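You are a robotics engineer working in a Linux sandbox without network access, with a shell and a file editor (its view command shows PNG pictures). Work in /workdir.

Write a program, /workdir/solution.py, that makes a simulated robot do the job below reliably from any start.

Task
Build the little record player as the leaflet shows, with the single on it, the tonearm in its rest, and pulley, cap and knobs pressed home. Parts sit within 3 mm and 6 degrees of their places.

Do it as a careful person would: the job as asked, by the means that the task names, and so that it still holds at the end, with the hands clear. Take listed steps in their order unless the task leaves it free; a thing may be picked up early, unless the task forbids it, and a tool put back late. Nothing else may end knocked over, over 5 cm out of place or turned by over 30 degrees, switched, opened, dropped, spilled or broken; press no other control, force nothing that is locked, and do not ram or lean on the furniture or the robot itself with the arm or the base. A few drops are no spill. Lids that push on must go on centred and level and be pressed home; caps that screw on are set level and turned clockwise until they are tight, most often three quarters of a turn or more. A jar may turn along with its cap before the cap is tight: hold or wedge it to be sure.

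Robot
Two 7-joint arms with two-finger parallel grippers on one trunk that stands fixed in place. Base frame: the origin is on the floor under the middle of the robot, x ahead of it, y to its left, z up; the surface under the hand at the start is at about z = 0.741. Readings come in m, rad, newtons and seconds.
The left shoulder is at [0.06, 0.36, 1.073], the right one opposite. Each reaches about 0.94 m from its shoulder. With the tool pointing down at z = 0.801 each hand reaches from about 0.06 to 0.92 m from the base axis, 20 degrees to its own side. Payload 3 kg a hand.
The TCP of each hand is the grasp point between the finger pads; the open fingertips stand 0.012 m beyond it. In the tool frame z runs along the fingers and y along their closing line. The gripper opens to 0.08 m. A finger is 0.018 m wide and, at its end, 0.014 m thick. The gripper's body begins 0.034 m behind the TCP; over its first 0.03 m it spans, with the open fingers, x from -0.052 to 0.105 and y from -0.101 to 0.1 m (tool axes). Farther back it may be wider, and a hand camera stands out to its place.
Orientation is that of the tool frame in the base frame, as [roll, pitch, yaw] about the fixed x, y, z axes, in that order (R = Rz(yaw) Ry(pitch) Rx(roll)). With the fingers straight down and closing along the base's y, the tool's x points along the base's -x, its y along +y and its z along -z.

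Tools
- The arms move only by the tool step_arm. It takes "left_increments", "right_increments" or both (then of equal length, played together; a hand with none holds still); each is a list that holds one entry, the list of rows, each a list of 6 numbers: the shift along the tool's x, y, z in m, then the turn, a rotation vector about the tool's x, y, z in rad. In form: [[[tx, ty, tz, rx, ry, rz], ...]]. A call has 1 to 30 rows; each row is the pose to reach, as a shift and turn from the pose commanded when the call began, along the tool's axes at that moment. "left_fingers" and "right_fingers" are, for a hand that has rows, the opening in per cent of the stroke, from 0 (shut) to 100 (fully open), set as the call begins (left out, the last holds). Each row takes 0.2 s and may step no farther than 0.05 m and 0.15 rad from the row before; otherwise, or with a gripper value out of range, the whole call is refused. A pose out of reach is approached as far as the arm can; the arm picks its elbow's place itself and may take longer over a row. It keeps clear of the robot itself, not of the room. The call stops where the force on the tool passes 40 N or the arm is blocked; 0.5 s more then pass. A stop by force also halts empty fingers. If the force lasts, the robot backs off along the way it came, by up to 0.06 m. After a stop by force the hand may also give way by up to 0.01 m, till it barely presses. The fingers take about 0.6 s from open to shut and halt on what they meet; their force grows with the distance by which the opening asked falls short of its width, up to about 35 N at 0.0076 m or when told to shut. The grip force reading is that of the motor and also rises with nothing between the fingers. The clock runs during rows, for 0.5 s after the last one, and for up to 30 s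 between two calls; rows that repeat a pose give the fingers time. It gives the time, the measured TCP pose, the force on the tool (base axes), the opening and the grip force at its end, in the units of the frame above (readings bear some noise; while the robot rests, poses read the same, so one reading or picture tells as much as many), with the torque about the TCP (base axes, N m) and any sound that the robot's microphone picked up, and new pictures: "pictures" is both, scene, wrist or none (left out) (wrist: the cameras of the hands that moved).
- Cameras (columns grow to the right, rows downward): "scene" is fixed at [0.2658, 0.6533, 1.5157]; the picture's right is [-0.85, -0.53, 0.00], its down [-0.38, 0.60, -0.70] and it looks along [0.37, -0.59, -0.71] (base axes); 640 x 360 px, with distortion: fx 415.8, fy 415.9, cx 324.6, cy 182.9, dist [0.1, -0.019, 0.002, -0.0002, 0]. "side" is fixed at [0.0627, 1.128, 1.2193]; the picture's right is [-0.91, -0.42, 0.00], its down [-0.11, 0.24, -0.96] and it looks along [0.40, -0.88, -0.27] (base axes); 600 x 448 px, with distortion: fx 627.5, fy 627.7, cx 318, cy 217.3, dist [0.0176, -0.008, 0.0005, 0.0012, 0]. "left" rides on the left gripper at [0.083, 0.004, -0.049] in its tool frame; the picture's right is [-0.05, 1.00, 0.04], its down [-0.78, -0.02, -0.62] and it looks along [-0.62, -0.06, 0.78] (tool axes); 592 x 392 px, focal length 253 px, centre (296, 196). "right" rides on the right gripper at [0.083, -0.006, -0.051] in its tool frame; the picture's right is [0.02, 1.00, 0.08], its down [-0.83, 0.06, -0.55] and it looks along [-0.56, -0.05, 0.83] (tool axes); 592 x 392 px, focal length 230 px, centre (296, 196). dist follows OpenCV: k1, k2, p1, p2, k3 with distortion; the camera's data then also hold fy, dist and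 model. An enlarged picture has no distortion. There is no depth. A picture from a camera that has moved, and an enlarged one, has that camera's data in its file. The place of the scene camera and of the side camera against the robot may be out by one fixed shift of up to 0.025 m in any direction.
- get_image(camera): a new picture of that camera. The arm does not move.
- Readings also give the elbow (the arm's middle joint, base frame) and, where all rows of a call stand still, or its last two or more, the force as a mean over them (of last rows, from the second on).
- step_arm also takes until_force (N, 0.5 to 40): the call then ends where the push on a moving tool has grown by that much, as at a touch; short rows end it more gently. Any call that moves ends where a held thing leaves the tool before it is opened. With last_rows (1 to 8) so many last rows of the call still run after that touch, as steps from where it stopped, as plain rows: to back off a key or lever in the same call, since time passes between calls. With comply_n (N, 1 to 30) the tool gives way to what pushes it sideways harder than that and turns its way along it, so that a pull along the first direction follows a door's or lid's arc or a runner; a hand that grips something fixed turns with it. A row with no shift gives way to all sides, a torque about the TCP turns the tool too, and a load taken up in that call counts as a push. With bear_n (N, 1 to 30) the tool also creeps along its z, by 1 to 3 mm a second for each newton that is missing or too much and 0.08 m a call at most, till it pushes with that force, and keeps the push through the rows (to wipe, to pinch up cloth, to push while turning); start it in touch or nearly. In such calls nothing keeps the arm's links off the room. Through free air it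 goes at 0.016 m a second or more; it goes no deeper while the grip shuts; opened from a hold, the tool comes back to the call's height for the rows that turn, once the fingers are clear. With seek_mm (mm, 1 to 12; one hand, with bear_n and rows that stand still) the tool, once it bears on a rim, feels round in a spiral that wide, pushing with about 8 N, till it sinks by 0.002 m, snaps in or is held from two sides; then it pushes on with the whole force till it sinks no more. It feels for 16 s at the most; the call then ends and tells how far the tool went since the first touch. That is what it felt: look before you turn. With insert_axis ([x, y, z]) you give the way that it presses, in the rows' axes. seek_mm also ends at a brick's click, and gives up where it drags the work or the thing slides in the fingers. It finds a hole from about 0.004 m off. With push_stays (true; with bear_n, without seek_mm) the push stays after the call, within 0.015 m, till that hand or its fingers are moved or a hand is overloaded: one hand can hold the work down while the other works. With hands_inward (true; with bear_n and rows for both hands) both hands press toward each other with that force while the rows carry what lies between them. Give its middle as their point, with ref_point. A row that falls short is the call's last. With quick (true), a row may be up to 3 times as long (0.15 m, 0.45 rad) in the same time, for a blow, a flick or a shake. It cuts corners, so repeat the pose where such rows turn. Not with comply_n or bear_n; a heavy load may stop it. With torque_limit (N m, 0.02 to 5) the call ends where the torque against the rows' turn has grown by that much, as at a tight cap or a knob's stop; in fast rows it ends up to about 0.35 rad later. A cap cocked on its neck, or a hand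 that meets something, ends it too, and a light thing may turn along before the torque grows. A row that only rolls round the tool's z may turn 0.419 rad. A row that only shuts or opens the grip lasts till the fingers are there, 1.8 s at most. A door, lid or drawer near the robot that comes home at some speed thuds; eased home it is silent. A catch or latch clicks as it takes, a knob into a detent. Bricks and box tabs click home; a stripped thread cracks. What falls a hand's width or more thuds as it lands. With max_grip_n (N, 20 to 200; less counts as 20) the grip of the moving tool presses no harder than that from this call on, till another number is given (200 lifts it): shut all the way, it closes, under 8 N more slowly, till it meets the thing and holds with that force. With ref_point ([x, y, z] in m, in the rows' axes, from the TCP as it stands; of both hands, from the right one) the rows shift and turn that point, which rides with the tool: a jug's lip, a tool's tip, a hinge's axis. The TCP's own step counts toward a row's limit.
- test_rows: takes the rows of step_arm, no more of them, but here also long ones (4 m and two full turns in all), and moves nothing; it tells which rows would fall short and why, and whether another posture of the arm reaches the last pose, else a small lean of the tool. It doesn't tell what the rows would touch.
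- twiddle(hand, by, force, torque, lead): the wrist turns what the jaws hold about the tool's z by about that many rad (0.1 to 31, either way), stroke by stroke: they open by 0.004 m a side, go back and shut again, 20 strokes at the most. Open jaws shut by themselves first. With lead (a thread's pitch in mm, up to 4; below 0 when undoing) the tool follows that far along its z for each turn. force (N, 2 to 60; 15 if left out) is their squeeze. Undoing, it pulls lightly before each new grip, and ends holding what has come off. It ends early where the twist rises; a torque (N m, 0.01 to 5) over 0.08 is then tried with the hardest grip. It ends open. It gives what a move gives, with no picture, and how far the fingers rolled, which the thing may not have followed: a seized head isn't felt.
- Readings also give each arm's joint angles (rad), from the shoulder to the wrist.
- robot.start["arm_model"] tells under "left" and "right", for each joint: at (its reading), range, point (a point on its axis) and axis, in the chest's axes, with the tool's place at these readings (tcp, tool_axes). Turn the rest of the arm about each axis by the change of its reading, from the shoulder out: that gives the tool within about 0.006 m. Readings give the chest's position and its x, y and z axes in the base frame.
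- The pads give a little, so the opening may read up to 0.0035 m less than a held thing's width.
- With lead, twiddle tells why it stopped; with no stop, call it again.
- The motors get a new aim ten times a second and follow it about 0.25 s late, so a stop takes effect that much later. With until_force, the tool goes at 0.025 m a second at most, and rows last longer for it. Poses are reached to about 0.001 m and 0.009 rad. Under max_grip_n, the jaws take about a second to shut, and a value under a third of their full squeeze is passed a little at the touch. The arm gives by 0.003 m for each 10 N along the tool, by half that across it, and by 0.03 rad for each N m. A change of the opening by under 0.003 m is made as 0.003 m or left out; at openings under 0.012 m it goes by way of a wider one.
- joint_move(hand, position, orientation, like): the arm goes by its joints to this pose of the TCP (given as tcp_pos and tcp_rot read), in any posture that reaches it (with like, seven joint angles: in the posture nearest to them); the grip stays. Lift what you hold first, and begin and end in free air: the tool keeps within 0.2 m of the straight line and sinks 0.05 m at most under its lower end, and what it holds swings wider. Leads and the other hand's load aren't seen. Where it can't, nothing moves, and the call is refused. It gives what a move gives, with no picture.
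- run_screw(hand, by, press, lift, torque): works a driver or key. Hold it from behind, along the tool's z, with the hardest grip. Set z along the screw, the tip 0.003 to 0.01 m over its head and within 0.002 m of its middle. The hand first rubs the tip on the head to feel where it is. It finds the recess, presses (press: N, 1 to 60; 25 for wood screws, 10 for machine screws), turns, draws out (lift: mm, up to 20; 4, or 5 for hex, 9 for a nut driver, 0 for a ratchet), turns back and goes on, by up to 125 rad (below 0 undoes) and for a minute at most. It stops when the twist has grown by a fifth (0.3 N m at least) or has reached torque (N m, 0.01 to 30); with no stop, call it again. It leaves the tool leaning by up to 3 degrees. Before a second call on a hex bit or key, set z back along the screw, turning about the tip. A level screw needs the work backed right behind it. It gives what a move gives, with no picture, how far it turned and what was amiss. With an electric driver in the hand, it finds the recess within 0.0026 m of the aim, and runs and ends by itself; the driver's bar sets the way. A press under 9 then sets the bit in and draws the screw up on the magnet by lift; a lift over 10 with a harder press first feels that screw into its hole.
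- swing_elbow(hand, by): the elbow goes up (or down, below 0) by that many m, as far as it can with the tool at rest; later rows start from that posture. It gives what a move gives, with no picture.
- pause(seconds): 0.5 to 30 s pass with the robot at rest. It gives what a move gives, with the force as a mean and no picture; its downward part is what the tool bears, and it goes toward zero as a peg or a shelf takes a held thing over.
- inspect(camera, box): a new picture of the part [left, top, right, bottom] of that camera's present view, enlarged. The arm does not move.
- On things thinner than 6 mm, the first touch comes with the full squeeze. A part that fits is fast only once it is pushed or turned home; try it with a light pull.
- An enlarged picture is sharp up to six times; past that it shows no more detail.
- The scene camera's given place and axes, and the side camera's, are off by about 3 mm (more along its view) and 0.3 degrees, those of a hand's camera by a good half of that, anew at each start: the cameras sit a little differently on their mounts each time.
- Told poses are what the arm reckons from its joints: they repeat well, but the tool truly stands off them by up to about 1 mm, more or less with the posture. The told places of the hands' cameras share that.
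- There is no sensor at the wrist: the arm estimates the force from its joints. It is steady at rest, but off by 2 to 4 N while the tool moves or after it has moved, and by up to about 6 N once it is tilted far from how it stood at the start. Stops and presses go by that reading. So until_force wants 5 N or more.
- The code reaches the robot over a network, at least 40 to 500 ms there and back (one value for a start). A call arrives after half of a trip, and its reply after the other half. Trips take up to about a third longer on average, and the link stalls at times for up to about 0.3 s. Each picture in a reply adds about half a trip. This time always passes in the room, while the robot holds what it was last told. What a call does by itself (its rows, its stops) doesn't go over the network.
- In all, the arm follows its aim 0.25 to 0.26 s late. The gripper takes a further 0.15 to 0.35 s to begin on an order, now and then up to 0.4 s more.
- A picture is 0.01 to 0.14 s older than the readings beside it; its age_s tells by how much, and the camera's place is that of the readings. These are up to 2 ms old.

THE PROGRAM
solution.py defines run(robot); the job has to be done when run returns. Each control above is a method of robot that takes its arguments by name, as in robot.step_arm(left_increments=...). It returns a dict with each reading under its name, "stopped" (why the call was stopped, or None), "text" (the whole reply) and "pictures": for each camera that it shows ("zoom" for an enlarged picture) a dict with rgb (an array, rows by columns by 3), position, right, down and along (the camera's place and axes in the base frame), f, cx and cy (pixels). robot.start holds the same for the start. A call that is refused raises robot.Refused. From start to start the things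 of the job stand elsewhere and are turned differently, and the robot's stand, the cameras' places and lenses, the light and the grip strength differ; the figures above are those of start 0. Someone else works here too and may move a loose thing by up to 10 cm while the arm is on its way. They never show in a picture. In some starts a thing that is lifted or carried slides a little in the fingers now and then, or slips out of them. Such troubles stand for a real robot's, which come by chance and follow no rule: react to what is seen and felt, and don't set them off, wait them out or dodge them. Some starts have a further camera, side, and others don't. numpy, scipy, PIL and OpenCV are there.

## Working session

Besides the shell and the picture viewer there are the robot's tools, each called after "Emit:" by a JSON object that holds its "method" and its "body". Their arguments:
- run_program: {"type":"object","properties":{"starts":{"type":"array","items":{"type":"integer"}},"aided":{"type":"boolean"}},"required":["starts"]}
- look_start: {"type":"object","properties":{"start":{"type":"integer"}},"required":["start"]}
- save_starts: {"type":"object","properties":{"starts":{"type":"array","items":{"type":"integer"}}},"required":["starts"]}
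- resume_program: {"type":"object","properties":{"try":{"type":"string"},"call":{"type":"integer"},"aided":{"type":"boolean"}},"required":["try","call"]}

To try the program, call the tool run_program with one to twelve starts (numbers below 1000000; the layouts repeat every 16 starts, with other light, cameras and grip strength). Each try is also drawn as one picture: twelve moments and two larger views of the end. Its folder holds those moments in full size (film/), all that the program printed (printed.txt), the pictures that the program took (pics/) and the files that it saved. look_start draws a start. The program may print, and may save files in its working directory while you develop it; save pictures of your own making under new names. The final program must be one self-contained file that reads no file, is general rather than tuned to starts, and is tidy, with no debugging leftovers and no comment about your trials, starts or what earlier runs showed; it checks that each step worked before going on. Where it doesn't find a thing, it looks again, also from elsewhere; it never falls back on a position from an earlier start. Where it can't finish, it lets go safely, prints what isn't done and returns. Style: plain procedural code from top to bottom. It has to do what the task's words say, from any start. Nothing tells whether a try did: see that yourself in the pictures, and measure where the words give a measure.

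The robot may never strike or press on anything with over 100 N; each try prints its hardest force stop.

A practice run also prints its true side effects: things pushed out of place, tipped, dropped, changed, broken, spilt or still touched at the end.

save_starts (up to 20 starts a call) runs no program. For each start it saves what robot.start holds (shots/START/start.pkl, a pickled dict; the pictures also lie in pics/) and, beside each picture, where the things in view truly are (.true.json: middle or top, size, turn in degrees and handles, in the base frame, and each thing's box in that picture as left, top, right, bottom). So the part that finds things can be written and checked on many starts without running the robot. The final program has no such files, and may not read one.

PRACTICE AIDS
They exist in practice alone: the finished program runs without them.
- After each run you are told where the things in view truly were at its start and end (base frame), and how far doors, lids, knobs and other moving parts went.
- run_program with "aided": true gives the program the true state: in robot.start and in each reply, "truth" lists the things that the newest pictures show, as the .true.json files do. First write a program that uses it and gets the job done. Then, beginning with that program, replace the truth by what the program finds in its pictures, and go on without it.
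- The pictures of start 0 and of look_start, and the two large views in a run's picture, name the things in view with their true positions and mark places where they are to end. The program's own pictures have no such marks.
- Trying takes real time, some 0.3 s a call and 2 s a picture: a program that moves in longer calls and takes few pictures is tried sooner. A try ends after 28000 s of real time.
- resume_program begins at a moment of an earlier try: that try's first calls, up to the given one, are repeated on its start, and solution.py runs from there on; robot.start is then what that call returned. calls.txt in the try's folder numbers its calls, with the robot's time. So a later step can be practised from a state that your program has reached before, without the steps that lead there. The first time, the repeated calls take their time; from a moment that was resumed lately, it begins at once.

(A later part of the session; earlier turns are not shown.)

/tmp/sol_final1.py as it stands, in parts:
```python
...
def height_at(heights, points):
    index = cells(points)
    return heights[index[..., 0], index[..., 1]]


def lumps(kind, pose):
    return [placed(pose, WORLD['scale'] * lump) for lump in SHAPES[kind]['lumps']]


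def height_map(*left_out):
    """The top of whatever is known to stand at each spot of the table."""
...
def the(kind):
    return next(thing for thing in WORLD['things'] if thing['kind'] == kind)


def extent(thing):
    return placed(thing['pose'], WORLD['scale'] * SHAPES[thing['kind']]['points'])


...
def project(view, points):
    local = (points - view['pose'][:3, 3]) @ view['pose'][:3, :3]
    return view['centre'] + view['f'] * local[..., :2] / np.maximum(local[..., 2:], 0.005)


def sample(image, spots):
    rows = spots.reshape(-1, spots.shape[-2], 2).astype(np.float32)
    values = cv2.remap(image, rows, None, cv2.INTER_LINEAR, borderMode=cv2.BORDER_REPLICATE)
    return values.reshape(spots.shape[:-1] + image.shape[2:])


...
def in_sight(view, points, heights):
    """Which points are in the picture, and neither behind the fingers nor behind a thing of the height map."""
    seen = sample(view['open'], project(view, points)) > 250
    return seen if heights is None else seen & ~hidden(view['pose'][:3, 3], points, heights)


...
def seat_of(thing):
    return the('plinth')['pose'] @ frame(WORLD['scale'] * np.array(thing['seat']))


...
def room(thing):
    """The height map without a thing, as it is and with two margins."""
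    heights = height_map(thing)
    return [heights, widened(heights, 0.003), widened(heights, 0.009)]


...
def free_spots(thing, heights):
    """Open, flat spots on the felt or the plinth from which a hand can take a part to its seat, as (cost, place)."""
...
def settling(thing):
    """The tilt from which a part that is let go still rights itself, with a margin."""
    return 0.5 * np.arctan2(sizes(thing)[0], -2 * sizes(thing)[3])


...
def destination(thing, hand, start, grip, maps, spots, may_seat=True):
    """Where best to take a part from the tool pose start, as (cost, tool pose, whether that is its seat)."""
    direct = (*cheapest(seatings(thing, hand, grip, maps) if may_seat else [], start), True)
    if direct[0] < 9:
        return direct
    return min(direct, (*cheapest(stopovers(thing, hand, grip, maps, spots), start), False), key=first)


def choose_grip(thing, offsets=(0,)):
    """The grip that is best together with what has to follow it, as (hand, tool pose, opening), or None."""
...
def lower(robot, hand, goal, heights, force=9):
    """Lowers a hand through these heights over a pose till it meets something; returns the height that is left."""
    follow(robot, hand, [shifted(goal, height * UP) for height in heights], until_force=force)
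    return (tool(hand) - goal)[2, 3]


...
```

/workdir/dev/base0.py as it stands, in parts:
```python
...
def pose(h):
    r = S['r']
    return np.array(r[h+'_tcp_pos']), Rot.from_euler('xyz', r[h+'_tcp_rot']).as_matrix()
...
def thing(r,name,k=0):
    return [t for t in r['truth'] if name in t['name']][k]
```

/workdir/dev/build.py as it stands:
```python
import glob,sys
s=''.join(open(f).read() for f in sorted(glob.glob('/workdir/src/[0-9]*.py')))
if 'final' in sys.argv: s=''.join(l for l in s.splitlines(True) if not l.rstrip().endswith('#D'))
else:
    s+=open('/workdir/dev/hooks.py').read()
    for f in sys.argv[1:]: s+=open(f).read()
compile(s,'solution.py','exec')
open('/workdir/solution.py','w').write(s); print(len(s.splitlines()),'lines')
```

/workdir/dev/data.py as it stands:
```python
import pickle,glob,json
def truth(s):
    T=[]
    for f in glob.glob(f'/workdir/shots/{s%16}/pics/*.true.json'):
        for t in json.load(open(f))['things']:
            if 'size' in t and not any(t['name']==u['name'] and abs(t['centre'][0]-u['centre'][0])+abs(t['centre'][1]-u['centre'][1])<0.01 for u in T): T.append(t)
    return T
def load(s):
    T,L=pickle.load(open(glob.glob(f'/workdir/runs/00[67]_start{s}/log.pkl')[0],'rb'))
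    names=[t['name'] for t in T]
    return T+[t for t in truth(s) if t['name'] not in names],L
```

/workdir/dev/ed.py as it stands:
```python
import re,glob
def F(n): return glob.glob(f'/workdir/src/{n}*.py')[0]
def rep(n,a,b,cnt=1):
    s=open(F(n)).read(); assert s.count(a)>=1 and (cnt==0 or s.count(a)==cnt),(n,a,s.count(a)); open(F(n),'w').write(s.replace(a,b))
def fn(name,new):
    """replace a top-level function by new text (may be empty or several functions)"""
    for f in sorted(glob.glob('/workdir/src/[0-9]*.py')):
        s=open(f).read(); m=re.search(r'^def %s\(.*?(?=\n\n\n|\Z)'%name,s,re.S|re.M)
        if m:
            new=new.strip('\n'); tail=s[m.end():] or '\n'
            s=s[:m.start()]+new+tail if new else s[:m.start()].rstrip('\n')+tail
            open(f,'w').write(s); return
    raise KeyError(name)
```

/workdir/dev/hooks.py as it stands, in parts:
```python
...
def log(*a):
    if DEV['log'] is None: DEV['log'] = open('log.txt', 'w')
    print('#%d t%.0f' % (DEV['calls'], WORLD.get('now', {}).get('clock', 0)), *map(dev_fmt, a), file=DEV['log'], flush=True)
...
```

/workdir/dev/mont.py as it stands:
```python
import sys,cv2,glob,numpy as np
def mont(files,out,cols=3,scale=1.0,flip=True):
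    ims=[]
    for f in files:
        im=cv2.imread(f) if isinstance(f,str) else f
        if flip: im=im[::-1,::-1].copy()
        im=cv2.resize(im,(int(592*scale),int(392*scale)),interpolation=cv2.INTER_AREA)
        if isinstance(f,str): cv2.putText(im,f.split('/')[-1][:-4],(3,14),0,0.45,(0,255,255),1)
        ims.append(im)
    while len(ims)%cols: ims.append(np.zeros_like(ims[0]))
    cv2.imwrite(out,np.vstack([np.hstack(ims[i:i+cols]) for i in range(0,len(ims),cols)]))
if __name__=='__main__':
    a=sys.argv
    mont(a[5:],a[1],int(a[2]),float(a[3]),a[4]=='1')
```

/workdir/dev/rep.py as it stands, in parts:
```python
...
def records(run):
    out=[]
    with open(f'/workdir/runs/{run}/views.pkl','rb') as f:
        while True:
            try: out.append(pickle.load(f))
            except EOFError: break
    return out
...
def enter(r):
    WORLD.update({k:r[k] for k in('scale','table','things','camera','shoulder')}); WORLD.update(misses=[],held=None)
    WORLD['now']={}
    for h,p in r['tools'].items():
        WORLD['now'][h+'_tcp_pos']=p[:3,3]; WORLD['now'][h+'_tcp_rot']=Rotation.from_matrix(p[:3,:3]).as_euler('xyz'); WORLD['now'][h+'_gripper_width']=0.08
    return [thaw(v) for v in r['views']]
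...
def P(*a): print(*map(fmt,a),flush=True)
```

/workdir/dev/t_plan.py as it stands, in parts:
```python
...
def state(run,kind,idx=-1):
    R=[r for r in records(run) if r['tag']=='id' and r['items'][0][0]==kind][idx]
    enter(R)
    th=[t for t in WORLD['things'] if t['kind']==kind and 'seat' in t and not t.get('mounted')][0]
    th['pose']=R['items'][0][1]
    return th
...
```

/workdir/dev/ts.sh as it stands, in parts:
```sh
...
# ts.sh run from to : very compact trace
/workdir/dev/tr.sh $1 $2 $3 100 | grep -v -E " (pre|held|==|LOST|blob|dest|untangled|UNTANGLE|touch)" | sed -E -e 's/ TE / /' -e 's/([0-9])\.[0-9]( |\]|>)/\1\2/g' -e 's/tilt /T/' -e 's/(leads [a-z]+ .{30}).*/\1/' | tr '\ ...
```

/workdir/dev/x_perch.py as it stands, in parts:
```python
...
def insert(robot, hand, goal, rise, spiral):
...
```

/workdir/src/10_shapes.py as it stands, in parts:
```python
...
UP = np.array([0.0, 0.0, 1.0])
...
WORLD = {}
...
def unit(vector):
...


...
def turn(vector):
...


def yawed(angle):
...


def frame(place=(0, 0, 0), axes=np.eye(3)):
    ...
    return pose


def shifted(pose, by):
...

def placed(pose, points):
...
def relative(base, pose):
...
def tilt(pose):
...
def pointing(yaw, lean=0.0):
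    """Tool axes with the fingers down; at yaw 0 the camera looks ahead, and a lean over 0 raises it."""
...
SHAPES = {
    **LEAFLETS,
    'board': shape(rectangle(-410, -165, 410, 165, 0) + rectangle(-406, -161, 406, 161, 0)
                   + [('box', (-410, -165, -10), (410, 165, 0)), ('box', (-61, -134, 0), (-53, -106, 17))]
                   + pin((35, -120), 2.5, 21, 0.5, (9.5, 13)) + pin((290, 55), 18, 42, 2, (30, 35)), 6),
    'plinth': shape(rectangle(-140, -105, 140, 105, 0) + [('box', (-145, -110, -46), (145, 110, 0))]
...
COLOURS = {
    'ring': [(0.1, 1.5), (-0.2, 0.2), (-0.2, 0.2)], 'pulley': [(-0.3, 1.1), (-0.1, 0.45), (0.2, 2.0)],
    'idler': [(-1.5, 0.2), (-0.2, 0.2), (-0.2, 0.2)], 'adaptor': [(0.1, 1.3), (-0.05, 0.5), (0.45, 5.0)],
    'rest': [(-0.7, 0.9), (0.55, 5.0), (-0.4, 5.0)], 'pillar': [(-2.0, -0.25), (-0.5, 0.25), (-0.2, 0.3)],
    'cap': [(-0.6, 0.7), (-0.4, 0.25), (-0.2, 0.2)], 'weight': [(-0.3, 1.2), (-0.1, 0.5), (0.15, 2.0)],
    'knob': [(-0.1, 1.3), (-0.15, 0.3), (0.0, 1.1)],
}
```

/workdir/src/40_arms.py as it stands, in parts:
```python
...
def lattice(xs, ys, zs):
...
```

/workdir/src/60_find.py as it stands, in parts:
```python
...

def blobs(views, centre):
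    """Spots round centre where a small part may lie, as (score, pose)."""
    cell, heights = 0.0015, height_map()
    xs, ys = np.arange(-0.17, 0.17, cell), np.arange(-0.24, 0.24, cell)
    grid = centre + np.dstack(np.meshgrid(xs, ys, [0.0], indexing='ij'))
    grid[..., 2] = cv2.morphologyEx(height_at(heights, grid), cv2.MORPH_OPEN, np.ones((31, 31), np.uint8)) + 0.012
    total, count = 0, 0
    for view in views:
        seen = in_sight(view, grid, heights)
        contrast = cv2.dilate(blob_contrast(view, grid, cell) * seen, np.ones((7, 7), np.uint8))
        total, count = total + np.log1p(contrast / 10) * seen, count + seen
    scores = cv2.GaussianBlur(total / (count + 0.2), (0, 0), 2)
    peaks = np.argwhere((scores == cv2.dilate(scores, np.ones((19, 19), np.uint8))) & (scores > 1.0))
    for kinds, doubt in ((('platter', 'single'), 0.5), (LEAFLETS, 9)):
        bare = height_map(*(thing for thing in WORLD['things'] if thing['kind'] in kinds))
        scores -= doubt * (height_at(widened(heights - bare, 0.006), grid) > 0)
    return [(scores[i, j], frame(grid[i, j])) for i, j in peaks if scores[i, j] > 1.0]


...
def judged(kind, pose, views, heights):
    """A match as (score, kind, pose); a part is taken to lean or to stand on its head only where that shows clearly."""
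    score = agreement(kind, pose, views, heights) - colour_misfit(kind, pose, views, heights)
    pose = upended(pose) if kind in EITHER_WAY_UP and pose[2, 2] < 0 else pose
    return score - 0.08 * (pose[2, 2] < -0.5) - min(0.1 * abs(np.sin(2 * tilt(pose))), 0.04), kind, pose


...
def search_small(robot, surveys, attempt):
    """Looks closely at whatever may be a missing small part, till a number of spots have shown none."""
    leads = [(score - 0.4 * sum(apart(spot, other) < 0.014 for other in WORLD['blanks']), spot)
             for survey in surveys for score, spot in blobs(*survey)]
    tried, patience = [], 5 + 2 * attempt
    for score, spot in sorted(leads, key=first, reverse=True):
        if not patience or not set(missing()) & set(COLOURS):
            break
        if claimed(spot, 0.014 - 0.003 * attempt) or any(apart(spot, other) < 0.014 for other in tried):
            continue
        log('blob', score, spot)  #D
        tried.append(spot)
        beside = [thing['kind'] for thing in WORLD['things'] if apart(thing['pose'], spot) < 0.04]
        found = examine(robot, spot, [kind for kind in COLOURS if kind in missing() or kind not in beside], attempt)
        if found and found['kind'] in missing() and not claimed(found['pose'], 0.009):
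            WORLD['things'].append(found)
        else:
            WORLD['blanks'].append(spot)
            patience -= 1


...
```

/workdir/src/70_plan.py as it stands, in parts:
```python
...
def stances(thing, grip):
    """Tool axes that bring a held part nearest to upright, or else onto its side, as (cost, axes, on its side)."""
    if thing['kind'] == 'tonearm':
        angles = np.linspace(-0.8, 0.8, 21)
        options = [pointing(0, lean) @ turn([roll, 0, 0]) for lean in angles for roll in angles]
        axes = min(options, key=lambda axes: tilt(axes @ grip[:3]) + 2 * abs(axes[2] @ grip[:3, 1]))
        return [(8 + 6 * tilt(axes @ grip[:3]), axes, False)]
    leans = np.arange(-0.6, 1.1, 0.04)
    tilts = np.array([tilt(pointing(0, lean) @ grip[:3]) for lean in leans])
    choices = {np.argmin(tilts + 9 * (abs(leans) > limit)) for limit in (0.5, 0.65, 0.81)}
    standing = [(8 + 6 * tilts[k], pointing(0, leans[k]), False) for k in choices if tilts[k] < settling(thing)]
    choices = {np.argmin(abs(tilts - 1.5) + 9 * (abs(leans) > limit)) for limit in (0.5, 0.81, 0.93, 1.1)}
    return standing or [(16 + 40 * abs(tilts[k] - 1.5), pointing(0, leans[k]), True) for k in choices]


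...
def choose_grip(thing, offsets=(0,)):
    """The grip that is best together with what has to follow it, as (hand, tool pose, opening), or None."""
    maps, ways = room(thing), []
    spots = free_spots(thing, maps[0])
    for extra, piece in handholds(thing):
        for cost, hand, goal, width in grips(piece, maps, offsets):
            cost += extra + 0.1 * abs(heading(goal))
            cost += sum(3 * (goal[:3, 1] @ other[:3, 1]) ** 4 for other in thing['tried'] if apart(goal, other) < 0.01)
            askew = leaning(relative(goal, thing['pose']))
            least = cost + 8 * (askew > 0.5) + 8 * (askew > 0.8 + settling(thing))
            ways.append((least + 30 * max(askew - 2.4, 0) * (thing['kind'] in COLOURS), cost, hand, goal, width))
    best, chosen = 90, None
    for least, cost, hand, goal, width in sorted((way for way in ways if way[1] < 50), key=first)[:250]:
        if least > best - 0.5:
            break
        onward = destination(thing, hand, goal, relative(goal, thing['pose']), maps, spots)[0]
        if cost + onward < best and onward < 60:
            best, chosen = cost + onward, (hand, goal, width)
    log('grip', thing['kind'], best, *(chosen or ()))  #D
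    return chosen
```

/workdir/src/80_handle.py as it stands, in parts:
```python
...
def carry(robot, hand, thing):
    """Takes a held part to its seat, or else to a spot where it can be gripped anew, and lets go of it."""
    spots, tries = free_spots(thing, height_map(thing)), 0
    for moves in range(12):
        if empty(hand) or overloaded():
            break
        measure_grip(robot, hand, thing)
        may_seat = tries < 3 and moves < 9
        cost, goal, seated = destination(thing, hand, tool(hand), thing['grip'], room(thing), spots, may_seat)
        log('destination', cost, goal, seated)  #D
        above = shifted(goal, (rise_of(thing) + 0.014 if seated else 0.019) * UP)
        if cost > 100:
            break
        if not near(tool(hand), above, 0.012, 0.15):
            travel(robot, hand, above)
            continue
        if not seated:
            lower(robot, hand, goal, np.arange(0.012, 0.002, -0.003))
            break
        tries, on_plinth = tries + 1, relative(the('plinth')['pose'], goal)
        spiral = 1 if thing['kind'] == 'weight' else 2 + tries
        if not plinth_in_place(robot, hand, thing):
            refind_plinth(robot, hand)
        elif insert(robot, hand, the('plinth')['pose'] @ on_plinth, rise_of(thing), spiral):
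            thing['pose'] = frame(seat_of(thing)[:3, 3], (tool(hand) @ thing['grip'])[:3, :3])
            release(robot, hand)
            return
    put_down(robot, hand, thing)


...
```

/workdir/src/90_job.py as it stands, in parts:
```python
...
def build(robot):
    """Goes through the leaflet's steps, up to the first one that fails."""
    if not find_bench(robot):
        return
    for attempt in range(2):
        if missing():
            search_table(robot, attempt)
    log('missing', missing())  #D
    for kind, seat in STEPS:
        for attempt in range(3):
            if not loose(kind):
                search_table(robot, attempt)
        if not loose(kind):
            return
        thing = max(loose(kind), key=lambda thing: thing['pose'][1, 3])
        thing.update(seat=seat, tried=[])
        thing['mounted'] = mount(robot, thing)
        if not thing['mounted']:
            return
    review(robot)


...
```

```bash
cd /workdir && python - <<'EOF'
import sys; sys.path.insert(0,'/workdir/dev')
from ed import *
fn('colour_misfit','''
def tone_misfit(points, ranges, pose, views, heights):
    """How far the colour at these points of a part lies outside the given ranges."""
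    points = placed(pose, WORLD['scale'] * points)
    tones = np.vstack([(sample(view['rgb'], project(view, points))[in_sight(view, points, heights)] + 1.0)
                       / WORLD['camera'][view['hand']]['grey'] for view in views])
    if len(tones) < 10:
        return 0.2
    red, green, blue = np.log(np.median(tones, 0))
    colour = np.array([max(red, green, blue), red - green, green - blue])
    return np.abs(colour - np.clip(colour, *np.transpose(ranges))) @ [0.3, 0.6, 0.6]


def colour_misfit(kind, pose, views, heights):
    """How badly the colours fit a part; the tonearm has a bright rod and, on its back, shows a white cartridge."""
    if kind in COLOURS:
        body = np.vstack([SHAPES[kind]['points'] * share for share in (0.6, 0.8, 0.9)])
        return tone_misfit(body, COLOURS[kind], pose, views, heights)
    if kind != 'tonearm':
        return 0.0
    misfit = 2 * tone_misfit(lattice((-1, 0, 1), range(-120, -12, 4), (-1, 0, 1)), ROD_COLOUR, pose, views, heights)
    if pose[2, 2] < -0.5:
        misfit += tone_misfit(lattice((-2, 0, 2), range(-150, -136, 3), [-9]), COLOURS['ring'], pose, views, heights)
    return misfit
''')
rep('10',"""    'knob': [(-0.1, 1.3), (-0.15, 0.3), (0.0, 1.1)],
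}
""","""    'knob': [(-0.1, 1.3), (-0.15, 0.3), (0.0, 1.1)],
}
ROD_COLOUR = [(0.35, 1.3), (-0.12, 0.04), (-0.16, 0.04)]
""")
# parts on top of other parts
rep('60','''def blobs(views, centre):
    """Spots round centre where a small part may lie, as (score, pose)."""''','''def blobs(views, centre, level):
    """Spots round centre where a small part may lie with its middle this high over the ground, as (score, pose)."""''')
rep('60',"np.ones((31, 31), np.uint8)) + 0.012","np.ones((31, 31), np.uint8)) + level")
rep('60',"blobs(*survey)]","blobs(*survey, 0.036 if attempt == 2 else 0.012)]")
# righting
rep('70',"""    leans = np.arange(-0.6, 1.1, 0.04)
    tilts = np.array([tilt(pointing(0, lean) @ grip[:3]) for lean in leans])
    choices = {np.argmin(tilts + 9 * (abs(leans) > limit)) for limit in (0.5, 0.65, 0.81)}
    standing = [(8 + 6 * tilts[k], pointing(0, leans[k]), False) for k in choices if tilts[k] < settling(thing)]
""","""    leans = np.arange(-0.72, 1.1, 0.04)
    tilts = np.array([tilt(pointing(0, lean) @ grip[:3]) for lean in leans])
    choices = {np.argmin(tilts + 9 * (abs(leans) > limit)) for limit in (0.5, 0.62, 0.81, 0.93, 1.02)}
    standing = [(8 + 6 * tilts[k] + 15 * max(abs(leans[k] - 0.1) - 0.7, 0), pointing(0, leans[k]), False)
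                for k in choices if tilts[k] < settling(thing)]
""")
rep('70',"""    return standing or [(16 + 40 * abs(tilts[k] - 1.5), pointing(0, leans[k]), True) for k in choices]""",
"""    return standing or [(16 + 40 * abs(tilts[k] - 1.5) + 6 * thing['stopovers'], pointing(0, leans[k]), True)
                        for k in choices]""")
rep('70',"least = cost + 8 * (askew > 0.5) + 8 * (askew > 0.8 + settling(thing))","least = cost + 8 * (askew > 0.5) + (8 + 6 * thing['stopovers']) * (askew > 1 + settling(thing))")
rep('80',"""        if not seated:
            lower(""","""        if not seated:
            thing['stopovers'] += 1
            lower(""")
rep('90',"thing.update(seat=seat, tried=[])","thing.update(seat=seat, tried=[], stopovers=0)")
EOF
cd dev; cat t_flip.py; cat > t_rest.py <<'EOF'
from t_plan import *
off.log=P
th=state('029_start94','rest',-3)
for n in (0,1,2):
    th['stopovers']=n; th['tried']=[]; t=time.time(); w=choose_grip(th)
    if w:
        maps=room(th); g=relative(w[1],th['pose']); d=destination(th,w[0],w[1],g,maps,free_spots(th,maps[0])); P('  ',g,*d,d[1]@g,time.time()-t)
EOF
python t_rest.py
```

```text
from rep import *
import off,re
for n in ('log','dev_draw','dev_error'): setattr(off,n,globals()[n])
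R=[]
for run in sys.argv[1:]:
    for r in records(run):
        if r['tag']!='id' or r['items'][0][0]!='tonearm': continue
        pose=r['items'][0][1]; views=enter(r); th=[t for t in WORLD['things'] if t['kind']=='tonearm']; heights=height_map(*th,the('board'))
        if run=='020_start39' and r['call'] in (563,568): pose=tumbled(views,frame(np.array([596,-2,796])/1000,yawed(np.radians(-133))),'tonearm',None)[0]
        if pose[2,2]<0: pose=pose@frame(axes=turn([0,np.pi,0]))
        o=[]
        for p in (pose,pose@frame(axes=turn([0,np.pi,0]))):
            p=fit('tonearm',p,views,0.003,(0.003,)*3+(0.1,)*3,heights); o+=[agreement('tonearm',p,views,heights),judged('tonearm',p,views,heights)[0]]
        if max(o)<0.35: continue
        R.append(o)
        if o[1]-o[3]<0.15 or o[1]<0.55: P(run,r['call'],np.array(o))
R=np.array(R); P(len(R),np.percentile(R[:,1],[0,10,50]),np.percentile(R[:,0]-R[:,2],[0,10,50]))
grip rest 17.38 right <455.5 -143.3 754.4 y89.8 t147.9> 0.0252
   <3.5 -0.0 5.6 y180.0 t122.5> 13.58 <458.8 -149.3 759.4 y-60.0 t127.3> False <455.5 -143.6 758.8 y120.0 t4.8> 1.149
grip rest 17.38 right <455.5 -143.3 754.4 y89.8 t147.9> 0.0252
   <3.5 -0.0 5.6 y180.0 t122.5> 13.58 <458.8 -149.3 759.4 y-60.0 t127.3> False <455.5 -143.6 758.8 y120.0 t4.8> 1.136
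grip rest 17.38 right <455.5 -143.3 754.4 y89.8 t147.9> 0.0252
   <3.5 -0.0 5.6 y180.0 t122.5> 13.58 <458.8 -149.3 759.4 y-60.0 t127.3> False <455.5 -143.6 758.8 y120.0 t4.8> 1.142
```

```bash
cd /workdir/dev && cat > t_mc.py <<'EOF'
"""planner Monte-Carlo: parts fallen anywhere along their way"""
from rep import *
import off,copy,collections
for n in ('log','dev_draw','dev_error'): setattr(off,n,globals()[n])
rng=np.random.default_rng(int(sys.argv[1])); res=collections.Counter(); bad=[]
def settle(th,xy,R,ground):
    p=frame([*xy,0],R); low=np.vstack(lumps(th['kind'],p))[:,2].min(); return shifted(p,(ground-low)*UP)
for run in sys.argv[2:]:
    R=records(run)
    for kind in COLOURS:
        rs=[r for r in R if r['tag']=='pre' and r['items'][0][0]==kind]
        if not rs: continue
        for rep_ in range(5):
            r=copy.deepcopy({**rs[0],'views':[]}); enter(r)
            th=[t for t in WORLD['things'] if t['kind']==kind and 'seat' in t and not t.get('mounted')][0]; th.update(tried=[],stopovers=0)
            h=height_map(th); a,b=th['pose'][:2,3],seat_of(th)[:2,3]
            opts={'ring':['up'],'idler':['up'],'adaptor':['up','down'],'pillar':['up','side','side'],'weight':['up','side'],'rest':['up','side','broad','broad','down']}.get(kind,['up','side','side','down'])
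            att=opts[rng.integers(len(opts))]; A={'up':(0,0,0),'down':(np.pi,0,0),'side':(0,np.pi/2,0),'broad':(np.pi/2,0,0)}[att]
            while True:
                xy=a+rng.random()*(b-a)+rng.normal(0,0.03,2); g=float(height_at(h,np.r_[xy,0]))
                if min(abs(g-z) for z in (WORLD['table'],the('board')['pose'][2,3],the('plinth')['pose'][2,3]))>0.001 and not (the('single').get('mounted') and abs(g-the('single')['pose'][2,3])<0.003): continue
                th['pose']=settle(th,xy,yawed(rng.uniform(0,6.3))@turn(A),g)
                if np.ptp(height_at(h,np.vstack([extent(th),th['pose'][:3,3]])))<0.001: break
            p0=th['pose']; seq=''
            for it in range(6):
                w=choose_grip(th) or choose_grip(th,(-0.012,-0.006,0.006,0.012))
                if not w: seq+='X'; break
                maps=room(th); gr=relative(w[1],th['pose']); c,goal,seated=destination(th,w[0],w[1],gr,maps,free_spots(th,maps[0]))
                if seated: seq+='!'; break
                p=goal@gr; th['stopovers']+=1; g=float(height_at(h,p[:3,3])); z=p[:3,2]
                to=UP if tilt(p)<0.8 else unit(z*[1,1,0]); seq+='s' if tilt(p)<0.8 else 'l' if abs(tilt(p)-1.57)<0.3 else 'L'
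                ax=np.cross(z,to); th['pose']=settle(th,p[:2,3],turn(unit(ax)*np.arccos(np.clip(z@to,-1,1)))@p[:3,:3],g)
            res[att,seq]+=1
            if seq[-1]!='!': P(run,kind,att,seq,relative(the('plinth')['pose'],p0),'abs',p0[:3,3]*1000); bad.append((r,p0))
print(sorted(res.items())); pickle.dump(bad,open(f'/tmp/bad{sys.argv[1]}.pkl','wb'))
EOF
(timeout 550 python t_mc.py 1 026_start48 026_start61 026_start58 > /tmp/a.txt 2>&1 & timeout 550 python t_mc.py 2 026_start63 026_start50 026_start62 > /tmp/b.txt 2>&1; wait); cat /tmp/a.txt /tmp/b.txt
```

```text
026_start61 adaptor up X <-88.7 19.3 6.5 y148.0 t0.0> abs [753 109 804]
026_start61 rest broad llllls <116.7 -85.2 6.0 y57.9 t90.0> abs [657 -101 803]
026_start63 pulley down X <83.8 123.0 -36.2 y-39.8 t180.0> abs [840 -42.3 755]
```

```bash
cd /workdir && python dev/build.py final && wc -l solution.py && awk 'length>120' solution.py | head; grep -n "log(\|dev_\|#D\|truth\|open(" solution.py | head; python -m pyflakes solution.py 2>&1 | head; python -c "import solution"
```

```text
1738 lines
1738 solution.py
758:    red, green, blue = np.log(np.median(tones, 0))
python3.13: No module named pyflakes
```

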